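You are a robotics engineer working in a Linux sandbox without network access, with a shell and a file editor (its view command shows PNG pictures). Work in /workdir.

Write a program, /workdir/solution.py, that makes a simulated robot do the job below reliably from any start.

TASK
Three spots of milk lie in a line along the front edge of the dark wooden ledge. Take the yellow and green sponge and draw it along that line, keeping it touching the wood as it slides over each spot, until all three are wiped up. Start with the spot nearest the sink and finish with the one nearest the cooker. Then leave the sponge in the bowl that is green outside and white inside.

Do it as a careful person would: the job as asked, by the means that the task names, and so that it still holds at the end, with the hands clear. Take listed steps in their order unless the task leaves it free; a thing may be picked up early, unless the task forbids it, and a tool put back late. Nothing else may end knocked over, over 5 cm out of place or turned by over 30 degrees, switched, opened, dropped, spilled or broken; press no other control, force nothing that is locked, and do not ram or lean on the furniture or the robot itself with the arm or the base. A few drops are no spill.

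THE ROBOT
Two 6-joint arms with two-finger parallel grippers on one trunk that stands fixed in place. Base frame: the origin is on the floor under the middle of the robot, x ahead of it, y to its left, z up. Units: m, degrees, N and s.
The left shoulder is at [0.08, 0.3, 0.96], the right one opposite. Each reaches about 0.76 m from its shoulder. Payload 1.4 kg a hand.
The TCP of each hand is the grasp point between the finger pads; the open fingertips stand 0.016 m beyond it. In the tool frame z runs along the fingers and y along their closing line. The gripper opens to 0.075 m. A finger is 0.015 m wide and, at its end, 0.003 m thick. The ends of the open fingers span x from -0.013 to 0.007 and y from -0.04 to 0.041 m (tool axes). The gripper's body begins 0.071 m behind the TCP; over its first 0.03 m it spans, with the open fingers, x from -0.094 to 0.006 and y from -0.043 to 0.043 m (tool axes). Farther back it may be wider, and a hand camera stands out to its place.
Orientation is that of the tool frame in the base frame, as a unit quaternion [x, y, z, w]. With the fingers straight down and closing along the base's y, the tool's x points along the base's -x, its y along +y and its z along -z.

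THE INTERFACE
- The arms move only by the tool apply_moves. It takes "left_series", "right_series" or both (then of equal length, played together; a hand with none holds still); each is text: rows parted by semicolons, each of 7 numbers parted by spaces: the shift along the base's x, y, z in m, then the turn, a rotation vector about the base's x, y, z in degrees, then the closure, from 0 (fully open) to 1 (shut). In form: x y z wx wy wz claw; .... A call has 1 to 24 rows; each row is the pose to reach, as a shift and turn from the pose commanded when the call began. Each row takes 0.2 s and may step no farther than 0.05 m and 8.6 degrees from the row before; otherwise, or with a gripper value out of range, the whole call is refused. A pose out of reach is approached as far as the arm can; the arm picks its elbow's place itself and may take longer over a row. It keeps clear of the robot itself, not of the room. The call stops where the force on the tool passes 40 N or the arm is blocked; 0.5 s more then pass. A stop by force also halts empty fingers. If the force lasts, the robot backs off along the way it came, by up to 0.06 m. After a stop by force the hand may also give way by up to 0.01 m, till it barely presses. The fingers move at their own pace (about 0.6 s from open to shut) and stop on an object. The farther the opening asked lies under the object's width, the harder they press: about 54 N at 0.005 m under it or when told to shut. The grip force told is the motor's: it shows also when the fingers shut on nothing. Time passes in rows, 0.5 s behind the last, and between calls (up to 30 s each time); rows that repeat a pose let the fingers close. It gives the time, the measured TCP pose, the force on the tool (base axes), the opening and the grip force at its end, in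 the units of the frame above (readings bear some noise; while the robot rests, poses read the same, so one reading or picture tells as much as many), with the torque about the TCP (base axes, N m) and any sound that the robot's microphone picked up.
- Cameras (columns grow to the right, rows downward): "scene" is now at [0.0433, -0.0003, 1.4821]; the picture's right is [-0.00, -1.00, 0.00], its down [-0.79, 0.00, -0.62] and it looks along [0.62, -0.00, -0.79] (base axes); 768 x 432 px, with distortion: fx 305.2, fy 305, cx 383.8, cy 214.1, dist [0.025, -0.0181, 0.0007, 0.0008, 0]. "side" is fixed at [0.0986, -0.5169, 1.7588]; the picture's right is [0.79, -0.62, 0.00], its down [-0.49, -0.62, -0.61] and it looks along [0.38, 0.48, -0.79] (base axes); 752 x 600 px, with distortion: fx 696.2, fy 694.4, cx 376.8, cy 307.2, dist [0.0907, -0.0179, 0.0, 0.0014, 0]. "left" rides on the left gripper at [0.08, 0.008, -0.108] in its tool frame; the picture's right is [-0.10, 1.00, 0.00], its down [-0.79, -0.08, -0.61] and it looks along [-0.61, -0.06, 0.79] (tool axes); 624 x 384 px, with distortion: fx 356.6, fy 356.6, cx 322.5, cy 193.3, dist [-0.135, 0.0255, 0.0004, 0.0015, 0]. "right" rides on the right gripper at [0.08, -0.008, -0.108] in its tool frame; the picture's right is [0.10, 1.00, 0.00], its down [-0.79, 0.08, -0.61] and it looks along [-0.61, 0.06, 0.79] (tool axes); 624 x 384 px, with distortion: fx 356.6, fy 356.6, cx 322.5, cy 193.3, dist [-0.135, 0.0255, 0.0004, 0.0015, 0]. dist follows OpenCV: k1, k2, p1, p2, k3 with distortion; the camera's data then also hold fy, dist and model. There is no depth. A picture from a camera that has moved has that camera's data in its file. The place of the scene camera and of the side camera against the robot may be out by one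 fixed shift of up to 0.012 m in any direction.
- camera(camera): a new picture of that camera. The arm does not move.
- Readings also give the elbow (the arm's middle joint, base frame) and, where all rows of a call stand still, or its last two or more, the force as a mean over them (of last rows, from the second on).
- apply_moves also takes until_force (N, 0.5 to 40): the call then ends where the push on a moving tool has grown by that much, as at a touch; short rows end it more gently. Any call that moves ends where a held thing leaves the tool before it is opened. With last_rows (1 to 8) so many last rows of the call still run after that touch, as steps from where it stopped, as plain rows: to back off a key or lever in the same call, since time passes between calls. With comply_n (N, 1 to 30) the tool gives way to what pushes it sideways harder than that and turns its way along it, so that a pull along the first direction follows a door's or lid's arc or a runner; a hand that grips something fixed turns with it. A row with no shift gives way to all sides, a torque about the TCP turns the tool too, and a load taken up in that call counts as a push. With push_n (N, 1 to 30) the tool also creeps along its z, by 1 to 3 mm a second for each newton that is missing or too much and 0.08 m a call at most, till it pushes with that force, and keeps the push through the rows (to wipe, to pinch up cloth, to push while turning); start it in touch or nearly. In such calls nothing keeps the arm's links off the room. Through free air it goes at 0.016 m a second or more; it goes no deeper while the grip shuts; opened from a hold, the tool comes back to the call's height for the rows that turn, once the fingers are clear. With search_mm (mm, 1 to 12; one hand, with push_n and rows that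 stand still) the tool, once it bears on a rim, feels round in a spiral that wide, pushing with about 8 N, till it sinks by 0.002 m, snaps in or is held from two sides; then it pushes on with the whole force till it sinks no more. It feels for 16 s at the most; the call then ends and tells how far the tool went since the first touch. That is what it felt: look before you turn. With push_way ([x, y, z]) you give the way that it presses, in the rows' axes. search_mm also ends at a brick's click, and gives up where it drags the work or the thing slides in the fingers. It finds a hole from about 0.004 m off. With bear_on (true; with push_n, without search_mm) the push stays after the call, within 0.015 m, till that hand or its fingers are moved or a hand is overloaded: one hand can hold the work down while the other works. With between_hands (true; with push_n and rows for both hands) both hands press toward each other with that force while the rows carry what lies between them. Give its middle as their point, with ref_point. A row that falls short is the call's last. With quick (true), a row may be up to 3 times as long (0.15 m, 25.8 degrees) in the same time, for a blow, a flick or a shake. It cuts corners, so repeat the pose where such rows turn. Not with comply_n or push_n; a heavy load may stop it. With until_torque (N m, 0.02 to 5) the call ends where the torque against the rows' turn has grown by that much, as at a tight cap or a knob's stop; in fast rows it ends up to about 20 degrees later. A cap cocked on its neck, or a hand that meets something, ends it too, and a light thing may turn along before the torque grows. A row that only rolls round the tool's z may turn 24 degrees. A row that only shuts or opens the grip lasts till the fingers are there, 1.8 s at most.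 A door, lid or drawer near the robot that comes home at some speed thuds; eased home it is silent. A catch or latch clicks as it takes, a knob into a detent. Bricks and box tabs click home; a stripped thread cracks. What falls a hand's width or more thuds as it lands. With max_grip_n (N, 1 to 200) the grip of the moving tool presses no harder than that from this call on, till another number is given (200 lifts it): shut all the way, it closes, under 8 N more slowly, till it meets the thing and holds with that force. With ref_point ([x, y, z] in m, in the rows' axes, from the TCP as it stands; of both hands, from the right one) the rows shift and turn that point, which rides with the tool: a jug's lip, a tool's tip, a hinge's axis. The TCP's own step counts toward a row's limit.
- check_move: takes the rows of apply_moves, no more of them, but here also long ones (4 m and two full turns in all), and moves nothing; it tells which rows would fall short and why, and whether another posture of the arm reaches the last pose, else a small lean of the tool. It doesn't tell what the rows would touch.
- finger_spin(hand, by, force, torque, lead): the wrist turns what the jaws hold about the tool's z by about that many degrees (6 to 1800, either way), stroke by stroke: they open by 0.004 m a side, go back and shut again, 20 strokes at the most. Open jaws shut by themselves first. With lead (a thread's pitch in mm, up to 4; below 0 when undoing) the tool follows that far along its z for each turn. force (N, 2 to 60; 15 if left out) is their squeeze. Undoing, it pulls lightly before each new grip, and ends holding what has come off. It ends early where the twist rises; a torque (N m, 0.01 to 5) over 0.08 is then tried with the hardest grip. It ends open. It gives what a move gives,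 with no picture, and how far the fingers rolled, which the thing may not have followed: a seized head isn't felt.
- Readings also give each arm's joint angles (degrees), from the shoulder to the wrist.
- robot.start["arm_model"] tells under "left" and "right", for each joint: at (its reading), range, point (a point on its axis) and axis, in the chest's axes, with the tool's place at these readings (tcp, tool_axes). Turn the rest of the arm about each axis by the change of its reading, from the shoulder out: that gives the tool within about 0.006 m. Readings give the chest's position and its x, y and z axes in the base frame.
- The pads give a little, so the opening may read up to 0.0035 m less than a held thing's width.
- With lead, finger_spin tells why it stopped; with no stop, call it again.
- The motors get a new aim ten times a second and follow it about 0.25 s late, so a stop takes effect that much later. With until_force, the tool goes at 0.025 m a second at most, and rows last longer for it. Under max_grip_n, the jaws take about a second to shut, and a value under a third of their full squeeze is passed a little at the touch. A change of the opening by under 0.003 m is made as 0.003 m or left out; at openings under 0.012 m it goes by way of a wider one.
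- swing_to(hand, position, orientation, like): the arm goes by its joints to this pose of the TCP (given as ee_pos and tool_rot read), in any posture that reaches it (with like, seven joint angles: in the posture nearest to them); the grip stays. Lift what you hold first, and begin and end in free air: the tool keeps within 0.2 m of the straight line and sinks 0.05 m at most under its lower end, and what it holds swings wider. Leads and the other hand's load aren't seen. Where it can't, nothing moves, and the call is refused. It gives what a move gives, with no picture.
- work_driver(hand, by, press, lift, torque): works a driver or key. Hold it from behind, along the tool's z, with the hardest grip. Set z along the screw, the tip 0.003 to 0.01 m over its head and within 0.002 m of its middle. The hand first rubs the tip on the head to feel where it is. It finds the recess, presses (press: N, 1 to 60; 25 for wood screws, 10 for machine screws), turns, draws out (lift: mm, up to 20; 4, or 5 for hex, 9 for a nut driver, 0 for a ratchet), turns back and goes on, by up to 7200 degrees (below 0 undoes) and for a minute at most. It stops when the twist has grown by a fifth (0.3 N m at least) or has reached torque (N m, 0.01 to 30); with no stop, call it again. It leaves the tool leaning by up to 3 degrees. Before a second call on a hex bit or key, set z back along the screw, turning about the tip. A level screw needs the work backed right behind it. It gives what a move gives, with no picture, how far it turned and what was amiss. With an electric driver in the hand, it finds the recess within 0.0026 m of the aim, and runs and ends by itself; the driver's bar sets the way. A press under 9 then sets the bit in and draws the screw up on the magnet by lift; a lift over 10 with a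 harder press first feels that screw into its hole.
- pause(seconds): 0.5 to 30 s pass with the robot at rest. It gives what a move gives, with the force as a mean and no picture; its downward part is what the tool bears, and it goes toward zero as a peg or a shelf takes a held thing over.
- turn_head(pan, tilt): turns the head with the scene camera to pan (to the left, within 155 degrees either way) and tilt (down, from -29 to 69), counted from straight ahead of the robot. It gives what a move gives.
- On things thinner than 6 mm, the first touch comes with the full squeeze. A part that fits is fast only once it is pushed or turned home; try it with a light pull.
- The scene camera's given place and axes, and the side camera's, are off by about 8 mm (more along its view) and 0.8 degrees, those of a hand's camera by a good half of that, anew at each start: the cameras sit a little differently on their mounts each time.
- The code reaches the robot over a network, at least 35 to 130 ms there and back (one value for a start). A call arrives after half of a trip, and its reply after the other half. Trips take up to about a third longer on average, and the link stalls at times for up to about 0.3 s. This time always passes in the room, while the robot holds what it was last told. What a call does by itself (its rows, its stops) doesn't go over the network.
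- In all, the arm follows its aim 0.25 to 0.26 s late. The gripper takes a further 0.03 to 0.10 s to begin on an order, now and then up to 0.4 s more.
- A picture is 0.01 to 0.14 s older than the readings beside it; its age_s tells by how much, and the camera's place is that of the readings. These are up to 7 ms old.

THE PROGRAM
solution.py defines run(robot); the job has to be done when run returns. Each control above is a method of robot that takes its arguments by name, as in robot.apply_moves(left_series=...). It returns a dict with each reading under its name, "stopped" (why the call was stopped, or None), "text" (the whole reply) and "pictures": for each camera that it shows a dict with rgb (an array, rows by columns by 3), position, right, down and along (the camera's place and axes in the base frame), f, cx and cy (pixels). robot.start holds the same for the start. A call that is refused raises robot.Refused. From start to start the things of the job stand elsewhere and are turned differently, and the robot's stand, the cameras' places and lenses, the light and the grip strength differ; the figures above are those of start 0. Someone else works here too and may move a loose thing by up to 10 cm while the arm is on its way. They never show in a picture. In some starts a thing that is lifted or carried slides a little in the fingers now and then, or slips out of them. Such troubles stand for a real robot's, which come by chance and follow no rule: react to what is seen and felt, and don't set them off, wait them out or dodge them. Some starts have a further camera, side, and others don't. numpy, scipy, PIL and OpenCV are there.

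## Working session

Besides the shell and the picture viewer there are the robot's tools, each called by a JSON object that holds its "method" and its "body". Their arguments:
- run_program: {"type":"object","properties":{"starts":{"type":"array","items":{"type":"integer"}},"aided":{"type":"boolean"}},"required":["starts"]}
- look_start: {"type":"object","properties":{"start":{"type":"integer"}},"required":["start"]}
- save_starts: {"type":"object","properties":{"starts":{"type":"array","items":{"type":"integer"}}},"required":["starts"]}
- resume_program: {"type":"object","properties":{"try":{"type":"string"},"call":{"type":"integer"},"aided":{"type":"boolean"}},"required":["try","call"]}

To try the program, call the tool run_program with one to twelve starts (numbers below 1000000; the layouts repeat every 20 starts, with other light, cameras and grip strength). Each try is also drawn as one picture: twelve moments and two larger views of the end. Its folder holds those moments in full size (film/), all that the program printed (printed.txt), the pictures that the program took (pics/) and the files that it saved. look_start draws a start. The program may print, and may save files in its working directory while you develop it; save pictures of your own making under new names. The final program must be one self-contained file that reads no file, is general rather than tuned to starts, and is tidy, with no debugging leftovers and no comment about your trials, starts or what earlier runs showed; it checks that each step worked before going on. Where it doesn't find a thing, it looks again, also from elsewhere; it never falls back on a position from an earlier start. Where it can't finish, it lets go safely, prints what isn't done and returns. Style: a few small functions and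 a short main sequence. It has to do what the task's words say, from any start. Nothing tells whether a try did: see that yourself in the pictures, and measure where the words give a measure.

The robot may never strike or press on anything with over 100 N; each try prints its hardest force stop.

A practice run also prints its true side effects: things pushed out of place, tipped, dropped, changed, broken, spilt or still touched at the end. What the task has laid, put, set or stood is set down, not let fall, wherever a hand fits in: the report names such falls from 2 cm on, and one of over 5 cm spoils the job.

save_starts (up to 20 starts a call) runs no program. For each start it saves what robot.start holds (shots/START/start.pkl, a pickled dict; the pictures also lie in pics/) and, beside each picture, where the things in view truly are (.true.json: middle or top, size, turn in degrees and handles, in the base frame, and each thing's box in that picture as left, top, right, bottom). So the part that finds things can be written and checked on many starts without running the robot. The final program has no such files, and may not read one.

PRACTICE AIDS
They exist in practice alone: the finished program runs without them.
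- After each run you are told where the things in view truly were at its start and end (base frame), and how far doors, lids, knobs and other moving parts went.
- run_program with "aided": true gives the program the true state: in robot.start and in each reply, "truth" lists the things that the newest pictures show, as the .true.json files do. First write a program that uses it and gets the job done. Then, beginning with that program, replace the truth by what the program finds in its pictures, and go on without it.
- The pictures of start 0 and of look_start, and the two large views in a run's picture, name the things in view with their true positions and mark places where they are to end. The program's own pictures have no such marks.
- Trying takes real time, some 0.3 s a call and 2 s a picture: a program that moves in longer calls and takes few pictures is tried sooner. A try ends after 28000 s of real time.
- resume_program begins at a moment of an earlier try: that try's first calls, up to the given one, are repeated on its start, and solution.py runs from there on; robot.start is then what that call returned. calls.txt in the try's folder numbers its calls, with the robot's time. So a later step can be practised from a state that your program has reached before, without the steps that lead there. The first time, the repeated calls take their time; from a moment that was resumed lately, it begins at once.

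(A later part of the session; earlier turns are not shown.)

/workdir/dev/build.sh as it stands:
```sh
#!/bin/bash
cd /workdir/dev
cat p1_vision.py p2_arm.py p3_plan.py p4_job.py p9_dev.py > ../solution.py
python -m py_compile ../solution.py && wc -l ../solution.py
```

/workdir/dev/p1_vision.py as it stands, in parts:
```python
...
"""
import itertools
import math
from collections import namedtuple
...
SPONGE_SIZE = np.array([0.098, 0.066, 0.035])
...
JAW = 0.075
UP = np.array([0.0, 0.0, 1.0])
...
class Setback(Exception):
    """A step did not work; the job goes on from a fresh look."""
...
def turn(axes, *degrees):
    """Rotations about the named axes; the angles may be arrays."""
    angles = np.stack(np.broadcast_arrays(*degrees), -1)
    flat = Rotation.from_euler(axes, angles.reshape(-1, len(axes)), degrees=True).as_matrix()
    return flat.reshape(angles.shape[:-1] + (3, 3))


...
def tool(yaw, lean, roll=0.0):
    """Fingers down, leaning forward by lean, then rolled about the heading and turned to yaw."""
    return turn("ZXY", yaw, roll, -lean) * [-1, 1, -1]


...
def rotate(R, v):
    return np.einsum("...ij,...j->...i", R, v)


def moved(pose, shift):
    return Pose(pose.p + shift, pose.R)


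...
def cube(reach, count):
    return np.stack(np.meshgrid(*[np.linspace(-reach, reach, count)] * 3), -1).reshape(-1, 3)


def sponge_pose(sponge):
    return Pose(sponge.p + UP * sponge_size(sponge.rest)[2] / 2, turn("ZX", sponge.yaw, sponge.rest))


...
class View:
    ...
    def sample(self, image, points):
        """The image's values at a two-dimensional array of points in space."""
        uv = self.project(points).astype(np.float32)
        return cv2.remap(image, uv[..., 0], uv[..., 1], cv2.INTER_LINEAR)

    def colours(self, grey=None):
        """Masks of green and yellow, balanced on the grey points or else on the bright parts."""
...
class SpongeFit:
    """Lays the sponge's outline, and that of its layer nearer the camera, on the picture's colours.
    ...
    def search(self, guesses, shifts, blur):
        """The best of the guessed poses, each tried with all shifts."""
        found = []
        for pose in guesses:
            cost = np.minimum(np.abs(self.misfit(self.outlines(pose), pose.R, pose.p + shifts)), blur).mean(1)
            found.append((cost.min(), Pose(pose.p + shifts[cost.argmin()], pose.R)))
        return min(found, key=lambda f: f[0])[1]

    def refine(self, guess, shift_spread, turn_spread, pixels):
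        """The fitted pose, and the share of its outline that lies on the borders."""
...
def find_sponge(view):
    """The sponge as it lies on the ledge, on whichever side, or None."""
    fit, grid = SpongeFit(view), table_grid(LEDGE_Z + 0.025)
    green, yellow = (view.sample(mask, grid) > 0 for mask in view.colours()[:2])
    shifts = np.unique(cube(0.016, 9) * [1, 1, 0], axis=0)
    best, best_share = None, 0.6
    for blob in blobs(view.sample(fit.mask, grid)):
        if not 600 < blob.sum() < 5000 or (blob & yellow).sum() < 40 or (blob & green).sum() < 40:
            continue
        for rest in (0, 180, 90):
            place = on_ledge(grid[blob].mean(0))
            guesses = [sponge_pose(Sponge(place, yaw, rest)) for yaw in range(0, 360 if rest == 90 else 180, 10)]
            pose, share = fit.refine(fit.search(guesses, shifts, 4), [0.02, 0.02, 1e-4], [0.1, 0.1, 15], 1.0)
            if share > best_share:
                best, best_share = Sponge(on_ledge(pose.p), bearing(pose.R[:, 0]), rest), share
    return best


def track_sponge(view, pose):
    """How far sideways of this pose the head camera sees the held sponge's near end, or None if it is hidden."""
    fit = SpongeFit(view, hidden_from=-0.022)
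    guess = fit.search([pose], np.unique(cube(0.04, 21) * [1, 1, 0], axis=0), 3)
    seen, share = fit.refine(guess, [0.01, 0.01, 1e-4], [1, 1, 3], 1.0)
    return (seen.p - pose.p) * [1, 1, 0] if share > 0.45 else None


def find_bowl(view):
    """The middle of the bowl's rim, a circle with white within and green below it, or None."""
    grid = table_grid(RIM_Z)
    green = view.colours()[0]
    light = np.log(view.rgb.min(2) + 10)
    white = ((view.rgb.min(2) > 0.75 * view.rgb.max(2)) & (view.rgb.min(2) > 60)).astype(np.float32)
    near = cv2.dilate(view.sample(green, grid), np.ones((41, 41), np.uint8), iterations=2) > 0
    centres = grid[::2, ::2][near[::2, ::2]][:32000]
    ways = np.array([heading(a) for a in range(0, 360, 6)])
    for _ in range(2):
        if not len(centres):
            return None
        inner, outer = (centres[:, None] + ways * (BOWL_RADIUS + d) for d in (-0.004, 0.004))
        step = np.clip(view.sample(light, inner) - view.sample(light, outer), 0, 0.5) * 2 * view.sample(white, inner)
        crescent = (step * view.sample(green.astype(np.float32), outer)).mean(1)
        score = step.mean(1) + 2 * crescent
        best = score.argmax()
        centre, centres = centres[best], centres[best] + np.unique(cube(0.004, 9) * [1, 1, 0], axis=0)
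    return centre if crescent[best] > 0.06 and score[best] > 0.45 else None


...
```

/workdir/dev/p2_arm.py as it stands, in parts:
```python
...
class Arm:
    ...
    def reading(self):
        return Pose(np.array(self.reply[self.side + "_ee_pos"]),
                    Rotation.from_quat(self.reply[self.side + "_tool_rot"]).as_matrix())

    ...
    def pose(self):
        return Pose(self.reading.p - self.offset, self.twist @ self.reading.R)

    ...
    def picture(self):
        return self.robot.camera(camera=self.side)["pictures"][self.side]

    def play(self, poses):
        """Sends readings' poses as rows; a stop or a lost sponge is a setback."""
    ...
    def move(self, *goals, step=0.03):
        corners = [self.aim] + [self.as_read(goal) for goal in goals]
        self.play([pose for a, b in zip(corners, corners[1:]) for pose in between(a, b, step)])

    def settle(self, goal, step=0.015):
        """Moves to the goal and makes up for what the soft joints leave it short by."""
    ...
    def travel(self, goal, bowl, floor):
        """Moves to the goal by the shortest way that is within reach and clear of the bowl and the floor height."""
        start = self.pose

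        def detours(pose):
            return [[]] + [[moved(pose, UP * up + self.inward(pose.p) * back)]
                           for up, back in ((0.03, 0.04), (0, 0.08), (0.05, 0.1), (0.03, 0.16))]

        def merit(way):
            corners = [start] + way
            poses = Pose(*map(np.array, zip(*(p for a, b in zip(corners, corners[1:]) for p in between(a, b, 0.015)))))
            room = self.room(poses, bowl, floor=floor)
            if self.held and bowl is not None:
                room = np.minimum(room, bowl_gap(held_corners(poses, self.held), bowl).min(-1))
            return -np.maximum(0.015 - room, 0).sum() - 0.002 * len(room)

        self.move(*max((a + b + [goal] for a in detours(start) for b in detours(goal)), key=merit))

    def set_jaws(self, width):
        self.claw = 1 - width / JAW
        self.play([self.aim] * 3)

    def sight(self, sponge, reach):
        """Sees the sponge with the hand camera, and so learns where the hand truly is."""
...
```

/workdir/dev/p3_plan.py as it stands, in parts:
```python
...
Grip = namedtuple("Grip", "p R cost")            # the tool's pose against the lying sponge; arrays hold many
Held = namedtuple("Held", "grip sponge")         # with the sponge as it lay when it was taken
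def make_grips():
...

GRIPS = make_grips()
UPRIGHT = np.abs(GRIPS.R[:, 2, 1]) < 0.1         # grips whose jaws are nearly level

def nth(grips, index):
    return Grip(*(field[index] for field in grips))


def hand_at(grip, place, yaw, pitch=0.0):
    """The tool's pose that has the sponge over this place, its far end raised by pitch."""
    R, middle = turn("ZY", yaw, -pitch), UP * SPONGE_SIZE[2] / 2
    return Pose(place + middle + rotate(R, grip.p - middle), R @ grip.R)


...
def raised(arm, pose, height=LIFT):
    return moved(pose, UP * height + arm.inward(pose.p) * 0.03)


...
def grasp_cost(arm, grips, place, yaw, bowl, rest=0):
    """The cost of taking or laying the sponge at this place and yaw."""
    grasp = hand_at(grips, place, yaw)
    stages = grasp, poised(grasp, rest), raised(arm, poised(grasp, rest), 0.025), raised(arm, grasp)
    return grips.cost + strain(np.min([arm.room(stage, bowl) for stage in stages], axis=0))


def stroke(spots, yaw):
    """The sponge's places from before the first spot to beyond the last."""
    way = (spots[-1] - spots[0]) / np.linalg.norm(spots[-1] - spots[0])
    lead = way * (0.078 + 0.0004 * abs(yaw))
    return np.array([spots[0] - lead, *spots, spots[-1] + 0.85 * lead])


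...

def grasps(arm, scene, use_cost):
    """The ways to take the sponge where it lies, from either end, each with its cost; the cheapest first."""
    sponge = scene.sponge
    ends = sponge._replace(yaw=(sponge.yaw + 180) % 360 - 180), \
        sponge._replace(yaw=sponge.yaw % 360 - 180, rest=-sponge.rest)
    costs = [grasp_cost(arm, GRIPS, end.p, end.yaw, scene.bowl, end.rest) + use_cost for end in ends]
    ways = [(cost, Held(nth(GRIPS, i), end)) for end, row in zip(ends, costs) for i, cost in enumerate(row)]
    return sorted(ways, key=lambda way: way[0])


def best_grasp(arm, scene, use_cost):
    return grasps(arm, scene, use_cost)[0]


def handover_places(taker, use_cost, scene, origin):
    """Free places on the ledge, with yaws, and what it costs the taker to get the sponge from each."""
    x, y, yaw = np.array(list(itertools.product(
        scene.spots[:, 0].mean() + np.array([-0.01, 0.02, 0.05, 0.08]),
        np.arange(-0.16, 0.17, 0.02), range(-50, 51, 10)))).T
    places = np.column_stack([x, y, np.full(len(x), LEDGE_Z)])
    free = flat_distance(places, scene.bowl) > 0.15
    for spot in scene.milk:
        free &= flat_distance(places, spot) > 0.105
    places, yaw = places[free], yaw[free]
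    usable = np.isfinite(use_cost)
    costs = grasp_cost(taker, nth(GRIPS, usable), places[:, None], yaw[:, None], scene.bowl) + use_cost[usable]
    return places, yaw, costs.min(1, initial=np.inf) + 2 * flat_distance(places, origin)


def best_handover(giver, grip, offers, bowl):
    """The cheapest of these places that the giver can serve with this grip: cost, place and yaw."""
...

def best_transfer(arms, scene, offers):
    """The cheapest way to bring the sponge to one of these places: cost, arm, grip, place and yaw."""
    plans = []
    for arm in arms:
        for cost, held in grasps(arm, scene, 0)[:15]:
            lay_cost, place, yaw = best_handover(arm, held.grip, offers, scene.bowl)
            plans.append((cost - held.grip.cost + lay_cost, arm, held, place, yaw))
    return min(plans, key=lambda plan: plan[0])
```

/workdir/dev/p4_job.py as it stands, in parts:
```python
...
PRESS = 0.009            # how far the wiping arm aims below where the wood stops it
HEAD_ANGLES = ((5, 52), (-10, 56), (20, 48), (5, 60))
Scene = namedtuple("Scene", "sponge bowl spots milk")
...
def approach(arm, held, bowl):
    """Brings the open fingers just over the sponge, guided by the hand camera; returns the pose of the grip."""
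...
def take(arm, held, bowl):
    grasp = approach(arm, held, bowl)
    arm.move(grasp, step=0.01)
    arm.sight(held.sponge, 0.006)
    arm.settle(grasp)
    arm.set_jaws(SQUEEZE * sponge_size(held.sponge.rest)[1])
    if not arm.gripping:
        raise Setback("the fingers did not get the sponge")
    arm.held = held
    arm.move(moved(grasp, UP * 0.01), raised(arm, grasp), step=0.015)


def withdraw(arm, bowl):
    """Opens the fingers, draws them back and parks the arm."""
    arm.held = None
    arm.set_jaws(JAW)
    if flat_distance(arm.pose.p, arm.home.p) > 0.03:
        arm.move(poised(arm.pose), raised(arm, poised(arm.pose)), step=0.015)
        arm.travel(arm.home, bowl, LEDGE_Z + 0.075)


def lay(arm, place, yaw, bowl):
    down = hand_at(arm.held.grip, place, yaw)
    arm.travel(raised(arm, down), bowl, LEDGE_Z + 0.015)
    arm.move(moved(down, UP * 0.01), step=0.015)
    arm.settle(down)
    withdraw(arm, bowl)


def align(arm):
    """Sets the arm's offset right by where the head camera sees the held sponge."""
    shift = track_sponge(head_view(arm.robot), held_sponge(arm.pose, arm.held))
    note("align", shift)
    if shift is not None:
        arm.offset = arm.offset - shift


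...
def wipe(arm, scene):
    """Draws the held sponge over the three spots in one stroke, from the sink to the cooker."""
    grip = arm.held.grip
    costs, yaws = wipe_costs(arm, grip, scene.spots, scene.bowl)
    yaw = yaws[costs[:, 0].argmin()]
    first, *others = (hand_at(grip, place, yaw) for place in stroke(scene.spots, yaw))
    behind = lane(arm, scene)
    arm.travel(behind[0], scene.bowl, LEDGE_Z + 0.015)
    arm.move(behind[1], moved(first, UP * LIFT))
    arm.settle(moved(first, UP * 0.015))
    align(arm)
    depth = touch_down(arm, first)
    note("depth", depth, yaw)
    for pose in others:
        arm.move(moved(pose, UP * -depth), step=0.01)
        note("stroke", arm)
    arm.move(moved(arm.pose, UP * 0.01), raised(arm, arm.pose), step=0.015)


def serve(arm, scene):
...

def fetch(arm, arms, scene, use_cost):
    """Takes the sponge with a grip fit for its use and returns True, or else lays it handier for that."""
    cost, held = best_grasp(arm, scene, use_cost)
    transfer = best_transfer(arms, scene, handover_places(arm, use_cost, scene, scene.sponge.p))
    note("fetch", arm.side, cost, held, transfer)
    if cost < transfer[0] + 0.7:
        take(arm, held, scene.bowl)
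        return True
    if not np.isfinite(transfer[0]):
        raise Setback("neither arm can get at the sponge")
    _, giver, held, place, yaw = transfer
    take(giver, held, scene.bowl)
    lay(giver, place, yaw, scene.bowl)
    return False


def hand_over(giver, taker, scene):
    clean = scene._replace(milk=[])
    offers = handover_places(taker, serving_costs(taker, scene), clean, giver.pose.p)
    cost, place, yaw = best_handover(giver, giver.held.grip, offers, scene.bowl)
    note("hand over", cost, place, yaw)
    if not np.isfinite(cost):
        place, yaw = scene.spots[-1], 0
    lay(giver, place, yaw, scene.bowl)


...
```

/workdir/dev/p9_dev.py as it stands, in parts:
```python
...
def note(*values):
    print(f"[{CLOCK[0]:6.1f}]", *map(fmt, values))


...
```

View /workdir/dev/v.png

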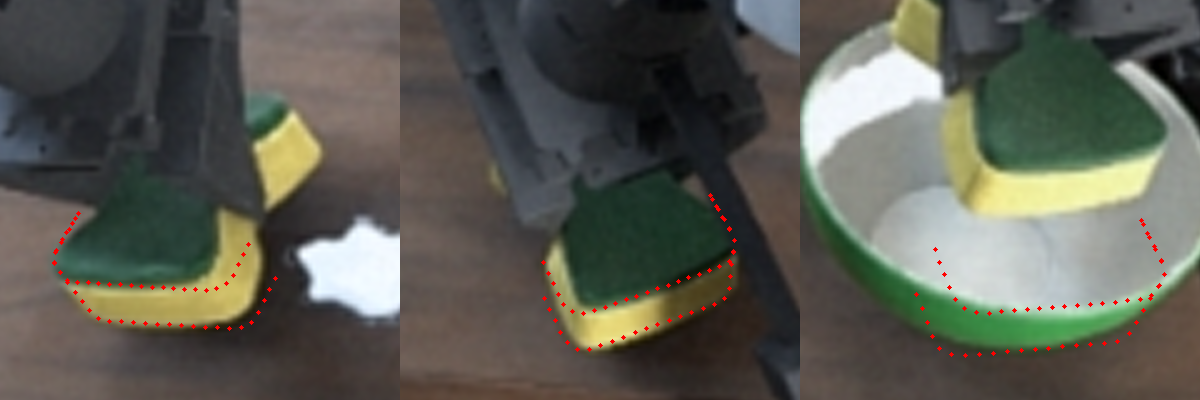

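```bash
cd /workdir/dev && python - <<'EOF'
s=open('p1_vision.py').read()
old=s[s.index('def track_sponge('):s.index('def find_bowl(')]
s=s.replace(old,'''def track_sponge(view, pose):
    """How far sideways of this pose the head camera sees the held sponge's near end, or None if it is hidden."""
    shifts = flat_shifts(0.04, 21)
    foam = pose.p + pose.R @ [-SPONGE_SIZE[0] / 2, 0, -0.004]
    shifts = shifts[view.sample(view.colours()[1], (foam + shifts)[None])[0] > 0]
    if not len(shifts):
        return None
    fit = SpongeFit(view, hidden_from=-0.022)
    seen, share = fit.refine(fit.search([pose], shifts, 3), [0.01, 0.01, 1e-4], [1, 1, 3], 1.0)
    return (seen.p - pose.p) * [1, 1, 0] if share > 0.5 else None


''')
s=s.replace('np.unique(cube(0.016, 9) * [1, 1, 0], axis=0)','flat_shifts(0.016, 9)').replace('np.unique(cube(0.004, 9) * [1, 1, 0], axis=0)','flat_shifts(0.004, 9)')
s=s.replace('''def sponge_pose(sponge):''','''def flat_shifts(reach, count):
    return np.unique(cube(reach, count) * [1, 1, 0], axis=0)


def sponge_pose(sponge):''')
s=s.replace('import itertools\n','import contextlib\nimport itertools\n')
open('p1_vision.py','w').write(s)

s=open('p2_arm.py').read()
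s=s.replace('''        self.claw = 1 - width / JAW
        self.play([self.aim] * 3)''','''        self.claw = 1 - width / JAW
        with contextlib.suppress(Setback):       # foam that gives way can pass for a thing leaving the fingers
            self.play([self.aim])''')
s=s.replace('''        start = self.pose

        def detours''','''        start = self.pose
        if np.linalg.norm(self.aim.p - self.reading.p) > 0.02:
            self.aim = self.reading

        def detours''')
open('p2_arm.py','w').write(s)

s=open('p3_plan.py').read()
s=s.replace('''GRIPS = make_grips()
''','''def make_presses():
    """Both fingertips on the sponge's back, the hand across its length: to drag it with."""
    lean, side = np.array(list(itertools.product((20, 30, 38, 45, 52), (90, -90)))).T
    R = tool(side, lean)
    tips = UP * 0.014 + rotate(turn("z", side), [0.008, 0, 0])
    return Grip(tips - R @ [0.007, 0, 0.016], R, np.abs(lean - 30) / 60)


GRIPS, PRESSES = make_grips(), make_presses()
''')
s=s.replace('def grasps(arm, scene, use_cost):','def grasps(arm, grips, scene, use_cost=0):')
s=s.replace('''[grasp_cost(arm, GRIPS, end.p, end.yaw, scene.bowl, end.rest) + use_cost''','''[grasp_cost(arm, grips, end.p, end.yaw, scene.bowl, end.rest) + use_cost''')
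s=s.replace('Held(nth(GRIPS, i), end)','Held(nth(grips, i), end)')
s=s.replace('''def best_grasp(arm, scene, use_cost):
    return grasps(arm, scene, use_cost)[0]


''','')
s=s.replace('range(-50, 51, 10)','range(-60, 61, 10)')
old=s[s.index('def best_transfer('):]
s=s.replace(old,'''def best_transfer(arms, grips, scene, offers):
    """The cheapest way to bring the sponge to one of these places: cost, arm, grip, place and yaw."""
    plans = []
    for arm in arms:
        for cost, held in grasps(arm, grips, scene)[:15]:
            lay_cost, place, yaw = best_handover(arm, held.grip, offers, scene.bowl)
            plans.append((cost - held.grip.cost + lay_cost, arm, held, place, yaw))
    return min(plans, key=lambda plan: plan[0])
''')
open('p3_plan.py','w').write(s)

s=open('p4_job.py').read()
s=s.replace('''    arm.move(grasp, step=0.01)
    arm.sight(held.sponge, 0.006)
    arm.settle(grasp)
''','''    arm.settle(grasp, step=0.01)
''')
s=s.replace('''    arm.move(moved(grasp, UP * 0.01), raised(arm, grasp), step=0.015)
''','''    arm.move(moved(grasp, UP * 0.01), raised(arm, grasp), step=0.015)
    align(arm)


def drag(arm, held, place, yaw, bowl):
    """Slides the sponge to the place under both fingertips."""
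    press = approach(arm, held, bowl)
    arm.set_jaws(0.055)
    arm.move(press, step=0.008)
    note("pressed", arm)
    arm.picture()
    arm.move(hand_at(held.grip, place, yaw), step=0.008)
    note("dragged", arm)
    arm.picture()
    withdraw(arm, bowl)
''')
old=s[s.index('def fetch('):s.index('def hand_over(')]
s=s.replace(old,'''def fetch(arm, arms, scene, use_cost):
    """Takes the sponge with a grip fit for its use and returns True, or else lays it handier for that."""
    cost, held = grasps(arm, GRIPS, scene, use_cost)[0]
    transfer = best_transfer(arms, GRIPS, scene, handover_places(arm, use_cost, scene, scene.sponge.p))
    note("fetch", arm.side, cost, held, transfer)
    if cost < min(transfer[0] + 0.7, AWKWARD):
        take(arm, held, scene.bowl)
        return True
    if transfer[0] < AWKWARD:
        _, giver, held, place, yaw = transfer
        take(giver, held, scene.bowl)
        lay(giver, place, yaw, scene.bowl)
        return False
    offers = [handover_places(taker, 0 * GRIPS.cost, scene, scene.sponge.p) for taker in arms]
    cost, *plan = best_transfer(arms, PRESSES, scene, [np.concatenate(field) for field in zip(*offers)])
    note("drag", cost, tuple(plan))
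    if not np.isfinite(cost):
        raise Setback("neither arm can get at the sponge")
    drag(*plan, scene.bowl)
    return False


''')
s=s.replace('HEAD_ANGLES =','AWKWARD = 9.0\nHEAD_ANGLES =')
s=s.replace('''        note("stroke", arm)
''','''        note("stroke", arm)
        depth += np.clip(PRESS - (arm.reading.p[2] - arm.aim.p[2]), -0.002, 0.004)
        align(arm, 0.015)
''')
s=s.replace('''def align(arm):''','''def align(arm, most=0.05):''').replace('''    if shift is not None:
''','''    if shift is not None and np.linalg.norm(shift) < most:
''')
s=s.replace('''    arm.move(moved(arm.pose, UP * 0.01), raised(arm, arm.pose), step=0.015)''','''    arm.move(moved(arm.pose, UP * 0.01), raised(arm, arm.pose), step=0.015)''')
open('p4_job.py','w').write(s)
s=open('p3_plan.py').read()
s=s.replace('lead = way * (0.078 + 0.0004 * abs(yaw))','lead = way * (0.085 + 0.0004 * abs(yaw))').replace('spots[-1] + 0.85 * lead','spots[-1] + 0.8 * lead')
open('p3_plan.py','w').write(s)
EOF
./build.sh
cat > brief.sh <<'EOF'
#!/bin/bash
# brief.sh RUNDIR... : notes and stops only
for d in "$@"; do echo "=== $d"; grep -E '^\[|Setback|Traceback|Error|stopped|File|Not done|not done' $d/printed.txt | grep -v ' sight ' | cut -c1-${W:-230}; done
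EOF
chmod +x brief.sh
```

```text
962 ../solution.py
```

{"method": "run_program", "body": {"starts": [4,1,11,18], "aided": true}}

```text
start 4: the program ran to its end; ended at 245 s after 186 calls; force stops 0; side effects: none; picture: runs/005_start4/film.png
truly, at the start (base frame, m): sponge middle [0.631, -0.108, 0.926]; cereal bowl middle [0.619, -0.294, 0.944], turned 89.0 degrees
truly, at the end (base frame, m): sponge middle [0.624, -0.299, 0.951]; cereal bowl middle [0.619, -0.294, 0.944], turned 89.0 degrees
truly, parts that move: salt canister spout turns from 0 (shut) to 60 (open) degrees: -0 at the start, -0 to -0 on the way, -0 at the end; seasoning jar flip lid turns from 0 (shut) to 150 (open) degrees: -0 at the start, -0 to -0 on the way, -0 at the end
1.1] F=[-6.2, -4.1, -0.4] w=0.0749 gf=0.0  
         #168 r rows=1 t=223.7 p=[0.531, -0.0249, 0.9344] ang=[-6.1 37.3  1.6] F=[-2.8, -0.4, 0.3] w=0.0423 gf=8.2  
         #169 r rows=4 t=225.1 p=[0.5042, -0.0422, 0.9584] ang=[-6.2 36.3  0.7] F=[5.4, 5.2, 1.7] w=0.0422 gf=7.4  
         #170 pic 38 scene sponge [0.498, -0.047, 0.948] yaw -4 top 0.966 bowl [0.619, -0.294, 0.944]
[ 225.1] align [-0.0035 -0.0031  0.    ]
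         #171 pic 39 scene sponge [0.498, -0.047, 0.948] yaw -3 top 0.966 bowl [0.619, -0.294, 0.944]
[ 225.1] bowl None [ 0.632 -0.292  0.978]
         #172 r rows=12 t=228.8 p=[0.6306, -0.2931, 1.0279] ang=[-3.6 47.1  1.7] F=[-9.2, 0.7, -4.7] w=0.0422 gf=7.4  
         #173 r rows=1 t=229.6 p=[0.6306, -0.2931, 1.028] ang=[-3.6 47.1  1.7] F=[-6.6, 0.7, -3.3] w=0.0422 gf=7.6  
         #174 r rows=2 t=230.5 p=[0.6324, -0.2932, 1.0262] ang=[-3.6 47.1  1.7] F=[-5.9, 0.3, -3.2] w=0.0422 gf=7.9  
         #175 pic 40 scene sponge [0.627, -0.293, 1.015] yaw 0 top 1.039 bowl [0.619, -0.294, 0.944]
[ 230.5] align [ 0.002   0.0085 -0.    ]
         #176 pic 41 scene sponge [0.627, -0.293, 1.015] yaw 0 top 1.039 bowl [0.619, -0.294, 0.944]
[ 230.5] bowl over [ 0.629 -0.292  0.978] [ 0.632 -0.292  0.978]
         #177 r rows=1 t=231.9 p=[0.6311, -0.3006, 1.0222] ang=[-3.6 46.5  1.7] F=[6.8, 1.0, 2.5] w=0.0422 gf=7.6  
         #178 r rows=2 t=232.9 p=[0.63, -0.3018, 1.0233] ang=[-3.6 46.4  1.7] F=[-4.4, 0.2, -2.7] w=0.0422 gf=7.7  
         #179 r rows=2 t=233.9 p=[0.6314, -0.3018, 1.0301] ang=[-3.6 47.   1.7] F=[-5.1, 0.8, -2.6] w=0.0422 gf=7.9  
         #180 r rows=2 t=234.9 p=[0.6303, -0.3023, 1.0234] ang=[-3.6 46.4  1.7] F=[3.4, 1.4, 1.3] w=0.0422 gf=7.5  
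         #181 r rows=9 t=237.2 p=[0.6331, -0.3018, 0.9569] ang=[-3.5 46.9  1.8] F=[7.5, 0.2, 3.7] w=0.0422 gf=7.7  
[ 237.2] down right pose=[ 0.6291 -0.292   0.9571] ang=[ 0.1 48.1  0.1] lag=[ 2.2  0.1 -2. ] F=[7.5, 0.2, 3.7] w=0.0422 gf=7.7
         #182 r rows=1 t=239.1 p=[0.6329, -0.3005, 0.957] ang=[-3.4 47.   1.9] F=[0.1, 0.1, 1.0] w=0.075 gf=0.0  
         #183 r rows=7 t=241.1 p=[0.5692, -0.301, 1.0195] ang=[-3.6 47.3  2. ] F=[6.1, -0.7, 1.1] w=0.075 gf=0.2  
         #184 r rows=11 t=243.9 p=[0.277, -0.4111, 1.0194] ang=[-14.3  18.9   0.9] F=[3.0, -0.9, 1.4] w=0.075 gf=0.1  
         #186 pic 42 scene sponge [0.624, -0.299, 0.951] yaw -5 top 0.976 bowl [0.619, -0.294, 0.944]
[ 245.0] scene sponge=None bowl=[ 0.626 -0.29   0.978] spots=[[0.54, 0.259], [0.541, 0.134], [0.539, 0.01]] milk=0

start 1: the program ran to its end; ended at 178 s after 105 calls; force stops 0; side effects: sponge was laid on the spill, not wiped over it; picture: runs/005_start1/film.png
truly, at the start (base frame, m): sponge middle [0.559, -0.03, 0.926]; cereal bowl middle [0.51, -0.236, 0.944], turned -1.0 degrees; seasoning jar middle [0.693, 0.188, 0.973], turned -20.0 degrees; seasoning jar flip lid middle [0.693, 0.188, 1.04], turned to -0.0 degrees (shut 0.0, open 150.0); spinach leaf middle [0.746, 0.372, 0.918], turned -69.0 degrees
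truly, at the end (base frame, m): sponge middle [0.563, 0.014, 0.926]; cereal bowl middle [0.51, -0.236, 0.944], turned -1.0 degrees; spinach leaf middle [0.722, -0.467, 0.979], turned 10.0 degrees
truly, parts that move: seasoning jar flip lid turns from 0 (shut) to 150 (open) degrees: -0 at the start, -0 to -0 on the way, -0 at the end; salt canister spout turns from 0 (shut) to 60 (open) degrees: -0 at the start, -0 to -0 on the way, -0 at the end
   0.      0.0233] yaw=-45 rest=0) (3.829, left, Held(ang=[-0. 45.  0.] p=[-0.024   0.      0.0233] yaw=-45 rest=0), [ 0.476 -0.02   0.91 ], -50.000)
         #92 l rows=17 t=156.6 p=[0.5225, 0.0322, 0.9755] ang=[-42.3  35.4   3.3] F=[-9.4, 6.2, -4.4] w=0.075 gf=0.0  
         #93 pic 24 left sponge [0.563, 0.014, 0.926] yaw -46 top 0.942 bowl [0.51, -0.236, 0.944]
[ 156.6] sight offset [ 19.5 -33.  -20.6] twist [-9.2 -4.8 -2.5] share 0.814 left pose=[0.503  0.0652 0.9961] ang=[-44.6  45.2  -0.1] lag=[0.1 3.7 3.8] F=[-9.4, 6.2, -4.4] w=0.075 gf=0.0
Setback: the sponge does not lie where it was seen
         #94 l rows=1 t=157.6 p=[0.5225, 0.0321, 0.9757] ang=[-42.2  35.5   3.2] F=[-5.4, 2.5, -2.7] w=0.075 gf=0.1  
         #95 l rows=7 t=159.6 p=[0.4745, 0.0676, 1.0377] ang=[-42.3  35.7   3.4] F=[1.4, 0.7, -1.2] w=0.075 gf=0.0  
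         #96 l rows=15 t=163.2 p=[0.2699, 0.4467, 0.9987] ang=[32.9 21.1 10.3] F=[-1.9, -1.9, -1.3] w=0.075 gf=0.0  
         #97 r rows=1 t=163.9 p=[0.2808, -0.4037, 1.0074] ang=[-9.  15.  -4.3] F=[-1.2, 0.7, -1.1] w=0.075 gf=0.1  
         #99 pic 25 scene sponge [0.563, 0.014, 0.926] yaw -46 top 0.942 bowl [0.51, -0.236, 0.944]
[ 165.0] scene sponge=Sponge(p=array([0.5704, 0.006 , 0.91  ]), yaw=134.70564786961407, rest=0) bowl=[ 0.519 -0.25   0.978] spots=[[0.485, 0.341], [0.487, 0.217], [0.486, 0.093]] milk=3
[ 165.0] fetch left 2.985 Held(ang=[-0. 45.  0.] p=[-0.024   0.      0.0233] yaw=-45 rest=0) (3.847, left, Held(ang=[-0. 45.  0.] p=[-0.024   0.      0.0233] yaw=-45 rest=0), [ 0.476 -0.02   0.91 ], -50.000)
         #100 l rows=17 t=170.1 p=[0.5224, 0.0293, 0.976] ang=[-42.4  35.6   3.4] F=[-10.2, 6.5, -4.5] w=0.075 gf=0.0  
         #101 pic 26 left sponge [0.563, 0.014, 0.926] yaw -46 top 0.942 bowl [0.51, -0.236, 0.944]
[ 170.1] sight offset [ 19.5 -33.  -20.6] twist [-9.2 -4.8 -2.5] share 0.750 left pose=[0.5029 0.0623 0.9966] ang=[-44.7  45.4   0.1] lag=[-0.3  0.8  4.3] F=[-10.2, 6.5, -4.5] w=0.075 gf=0.0
Setback: the sponge does not lie where it was seen
         #102 l rows=1 t=171.0 p=[0.5225, 0.0293, 0.9761] ang=[-42.4  35.6   3.4] F=[-5.8, 3.5, -2.3] w=0.075 gf=0.1  
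         #103 l rows=7 t=173.0 p=[0.4748, 0.0647, 1.0386] ang=[-42.4  35.6   3.6] F=[4.7, -2.8, 2.9] w=0.075 gf=0.0  
         #104 l rows=15 t=176.7 p=[0.269, 0.4462, 1.0028] ang=[32.6 21.1 10.3] F=[-0.7, -0.2, 0.2] w=0.075 gf=0.0  
         #105 r rows=1 t=177.5 p=[0.2808, -0.4037, 1.0074] ang=[-9.  15.  -4.3] F=[-0.2, -0.6, 0.0] w=0.075 gf=0.1

start 11: the program ran to its end; ended at 99 s after 72 calls; force stops 0; side effects: none; picture: runs/005_start11/film.png
truly, at the start (base frame, m): sponge middle [0.539, -0.12, 0.926]; cereal bowl middle [0.548, -0.305, 0.944], turned 158.0 degrees; spinach leaf middle [0.746, 0.272, 0.918], turned -69.0 degrees; seasoning jar middle [0.693, 0.088, 0.973], turned -20.0 degrees
truly, at the end (base frame, m): sponge middle [0.547, -0.306, 0.951]; cereal bowl middle [0.548, -0.305, 0.944], turned 158.0 degrees
truly, parts that move: salt canister spout turns from 0 (shut) to 60 (open) degrees: -0 at the start, -0 to -0 on the way, -0 at the end; seasoning jar flip lid turns from 0 (shut) to 150 (open) degrees: -0 at the start, -0 to -0 on the way, -0 at the end
=[-1.5  1.   7.2] F=[-1.4, 0.2, 1.7] w=0.075 gf=0.0
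         #54 r rows=4 t=77.2 p=[0.4855, -0.0286, 0.9459] ang=[-21.7  36.2   3.3] F=[-0.2, 0.8, 1.5] w=0.075 gf=0.1  
         #55 r rows=2 t=78.3 p=[0.485, -0.0298, 0.9366] ang=[-21.7  36.1   3.1] F=[-3.0, -1.6, 0.8] w=0.075 gf=0.0  
         #56 r rows=1 t=79.5 p=[0.4848, -0.0312, 0.9367] ang=[-21.8  36.2   2.8] F=[-1.8, -0.6, 1.9] w=0.0425 gf=8.3  
         #57 r rows=5 t=81.2 p=[0.4619, -0.0472, 0.9622] ang=[-21.8  35.2   1.8] F=[7.6, 7.5, 2.1] w=0.0424 gf=7.3  
         #58 pic 12 scene sponge [0.458, -0.055, 0.948] yaw -21 top 0.967 bowl [0.548, -0.305, 0.944]
[  81.2] align [-0.0037 -0.0047 -0.    ]
         #59 pic 13 scene sponge [0.458, -0.055, 0.948] yaw -21 top 0.967 bowl [0.548, -0.305, 0.944]
[  81.2] bowl None [ 0.57  -0.305  0.978]
         #60 r rows=12 t=84.9 p=[0.5612, -0.3025, 1.0243] ang=[-3.5 35.8  1.7] F=[-9.8, 0.5, -4.7] w=0.0424 gf=7.3  
         #61 r rows=1 t=85.7 p=[0.5612, -0.3026, 1.0244] ang=[-3.5 35.8  1.7] F=[-5.2, 0.5, -2.8] w=0.0424 gf=7.4  
         #62 r rows=2 t=86.8 p=[0.5665, -0.3021, 1.0219] ang=[-3.5 35.9  1.7] F=[-6.6, -0.2, -3.3] w=0.0424 gf=7.0  
         #63 pic 14 scene sponge [0.561, -0.303, 1.011] yaw -3 top 1.03 bowl [0.548, -0.305, 0.944]
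[  86.8] align [ 0.0138  0.0045 -0.    ]
         #64 pic 15 scene sponge [0.561, -0.303, 1.012] yaw -3 top 1.03 bowl [0.548, -0.305, 0.944]
[  86.8] bowl over [ 0.568 -0.303  0.978] [ 0.57  -0.305  0.978]
         #65 r rows=2 t=88.5 p=[0.5509, -0.3061, 1.0167] ang=[-3.4 34.9  1.7] F=[7.4, -0.3, 0.9] w=0.0424 gf=7.9  
         #66 r rows=2 t=89.6 p=[0.5512, -0.3065, 1.0229] ang=[-3.4 35.3  1.8] F=[-1.7, -0.2, -1.9] w=0.0424 gf=7.3  
         #67 r rows=9 t=92.0 p=[0.552, -0.3065, 0.9603] ang=[-3.4 35.6  1.8] F=[8.7, -0.5, 1.9] w=0.0424 gf=7.9  
[  92.0] down right pose=[ 0.5665 -0.3046  0.9575] ang=[-0.7 33.6 -0.1] lag=[ 0.5  0.4 -2.7] F=[8.7, -0.5, 1.9] w=0.0424 gf=7.9
         #68 r rows=1 t=93.0 p=[0.5523, -0.3066, 0.9602] ang=[-3.5 35.7  1.7] F=[6.0, 0.8, 2.2] w=0.075 gf=0.1  
         #69 r rows=6 t=94.9 p=[0.5027, -0.3054, 1.0212] ang=[-3.4 35.9  1.7] F=[7.9, 0.4, 3.3] w=0.075 gf=0.0  
         #70 r rows=9 t=97.4 p=[0.2581, -0.4029, 1.0243] ang=[-12.7  22.2   2. ] F=[4.3, -2.2, 3.0] w=0.075 gf=0.0  
         #72 pic 16 scene sponge [0.547, -0.306, 0.951] yaw -2 top 0.969 bowl [0.548, -0.305, 0.944]
[  98.5] scene sponge=None bowl=[ 0.565 -0.303  0.978] spots=[[0.488, 0.258], [0.492, 0.134], [0.492, 0.008]] milk=0

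start 18: the program ran to its end; ended at 110 s after 82 calls; force stops 0; side effects: none; picture: runs/005_start18/film.png
truly, at the start (base frame, m): sponge middle [0.51, -0.151, 0.926]; cereal bowl middle [0.678, -0.261, 0.944], turned 82.0 degrees
truly, at the end (base frame, m): sponge middle [0.681, -0.263, 0.951]; cereal bowl middle [0.678, -0.262, 0.944], turned 80.0 degrees
truly, parts that move: salt canister spout turns from 0 (shut) to 60 (open) degrees: -0 at the start, -0 to -0 on the way, -0 at the end; seasoning jar flip lid turns from 0 (shut) to 150 (open) degrees: -0 at the start, -0 to -0 on the way, -0 at the end
 the tool; the commanded pose is now the measured one']
         #64 r rows=4 t=88.2 p=[0.5093, 0.0222, 0.9541] ang=[ 8.8 39.3 -0.5] F=[8.1, 6.0, 1.1] w=0.0424 gf=7.4  
         #65 pic 13 scene sponge [0.503, 0.022, 0.949] yaw 8 top 0.967 bowl [0.678, -0.261, 0.944]
[  88.2] align [ 0.0018 -0.0034 -0.    ]
         #66 pic 14 scene sponge [0.503, 0.022, 0.949] yaw 8 top 0.967 bowl [0.678, -0.261, 0.944]
[  88.2] bowl [ 0.688 -0.257  0.978] [ 0.688 -0.261  0.978]
         #67 r rows=13 t=92.1 p=[0.6786, -0.2552, 1.0278] ang=[ 2.4 55.2 -0.1] F=[-13.9, -0.8, -6.1] w=0.0422 gf=7.9  
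         #68 r rows=1 t=92.9 p=[0.679, -0.2558, 1.0292] ang=[ 2.4 55.3 -0.1] F=[-7.8, -0.7, -1.9] w=0.0422 gf=7.4  
         #69 r rows=2 t=93.9 p=[0.681, -0.2553, 1.0247] ang=[ 2.4 55.  -0.1] F=[-6.8, -0.4, -2.2] w=0.0422 gf=7.8  
         #70 r rows=2 t=94.9 p=[0.6826, -0.2543, 1.0281] ang=[ 2.6 55.4 -0.1] F=[-8.3, -0.9, -3.2] w=0.0422 gf=8.0  
         #71 pic 15 scene sponge [0.676, -0.255, 1.026] yaw 4 top 1.053 bowl [0.678, -0.261, 0.944]
[  94.9] align [-0.0001  0.008   0.    ]
         #72 pic 16 scene sponge [0.676, -0.255, 1.026] yaw 4 top 1.053 bowl [0.678, -0.261, 0.944]
[  94.9] bowl over [ 0.689 -0.259  0.978] [ 0.688 -0.257  0.978]
         #73 r rows=1 t=96.5 p=[0.681, -0.2612, 1.0187] ang=[ 2.5 54.3 -0.1] F=[4.7, 1.0, 1.6] w=0.0422 gf=7.5  
         #74 r rows=2 t=97.5 p=[0.6804, -0.2624, 1.03] ang=[ 2.6 54.8 -0. ] F=[-3.8, 0.0, -2.4] w=0.0422 gf=7.8  
         #75 r rows=2 t=98.5 p=[0.6805, -0.2624, 1.03] ang=[ 2.6 54.8 -0. ] F=[1.2, 0.0, 1.2] w=0.0422 gf=7.7  
         #76 r rows=2 t=99.5 p=[0.6813, -0.2635, 1.0302] ang=[ 2.6 55.  -0. ] F=[1.4, -0.4, 1.9] w=0.0422 gf=7.3  
         #77 r rows=10 t=102.2 p=[0.685, -0.2625, 0.9548] ang=[ 2.6 55.4 -0.1] F=[12.1, 0.4, 1.8] w=0.0424 gf=8.1  
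[ 102.2] down right pose=[ 0.686  -0.2572  0.9569] ang=[ 3.7 57.1 -0.1] lag=[ 3.5  0.2 -1.5] F=[12.1, 0.4, 1.8] w=0.0424 gf=8.1
         #78 r rows=1 t=103.6 p=[0.686, -0.2619, 0.9556] ang=[ 2.6 55.8 -0.1] F=[4.3, 1.1, 1.4] w=0.075 gf=0.0  
         #79 r rows=7 t=105.6 p=[0.6058, -0.2669, 1.0158] ang=[ 2.7 55.4 -0. ] F=[4.9, 0.4, 1.5] w=0.075 gf=0.0  
         #80 r rows=13 t=108.8 p=[0.2711, -0.407, 1.0173] ang=[-11.5  18.4  -0.8] F=[1.9, 0.4, 1.8] w=0.075 gf=0.1  
         #82 pic 17 scene sponge [0.681, -0.263, 0.951] yaw 1 top 0.971 bowl [0.678, -0.262, 0.944]
[ 109.9] scene sponge=None bowl=[ 0.685 -0.259  0.978] spots=[[0.54, 0.293], [0.543, 0.172], [0.541, 0.051]] milk=0
```

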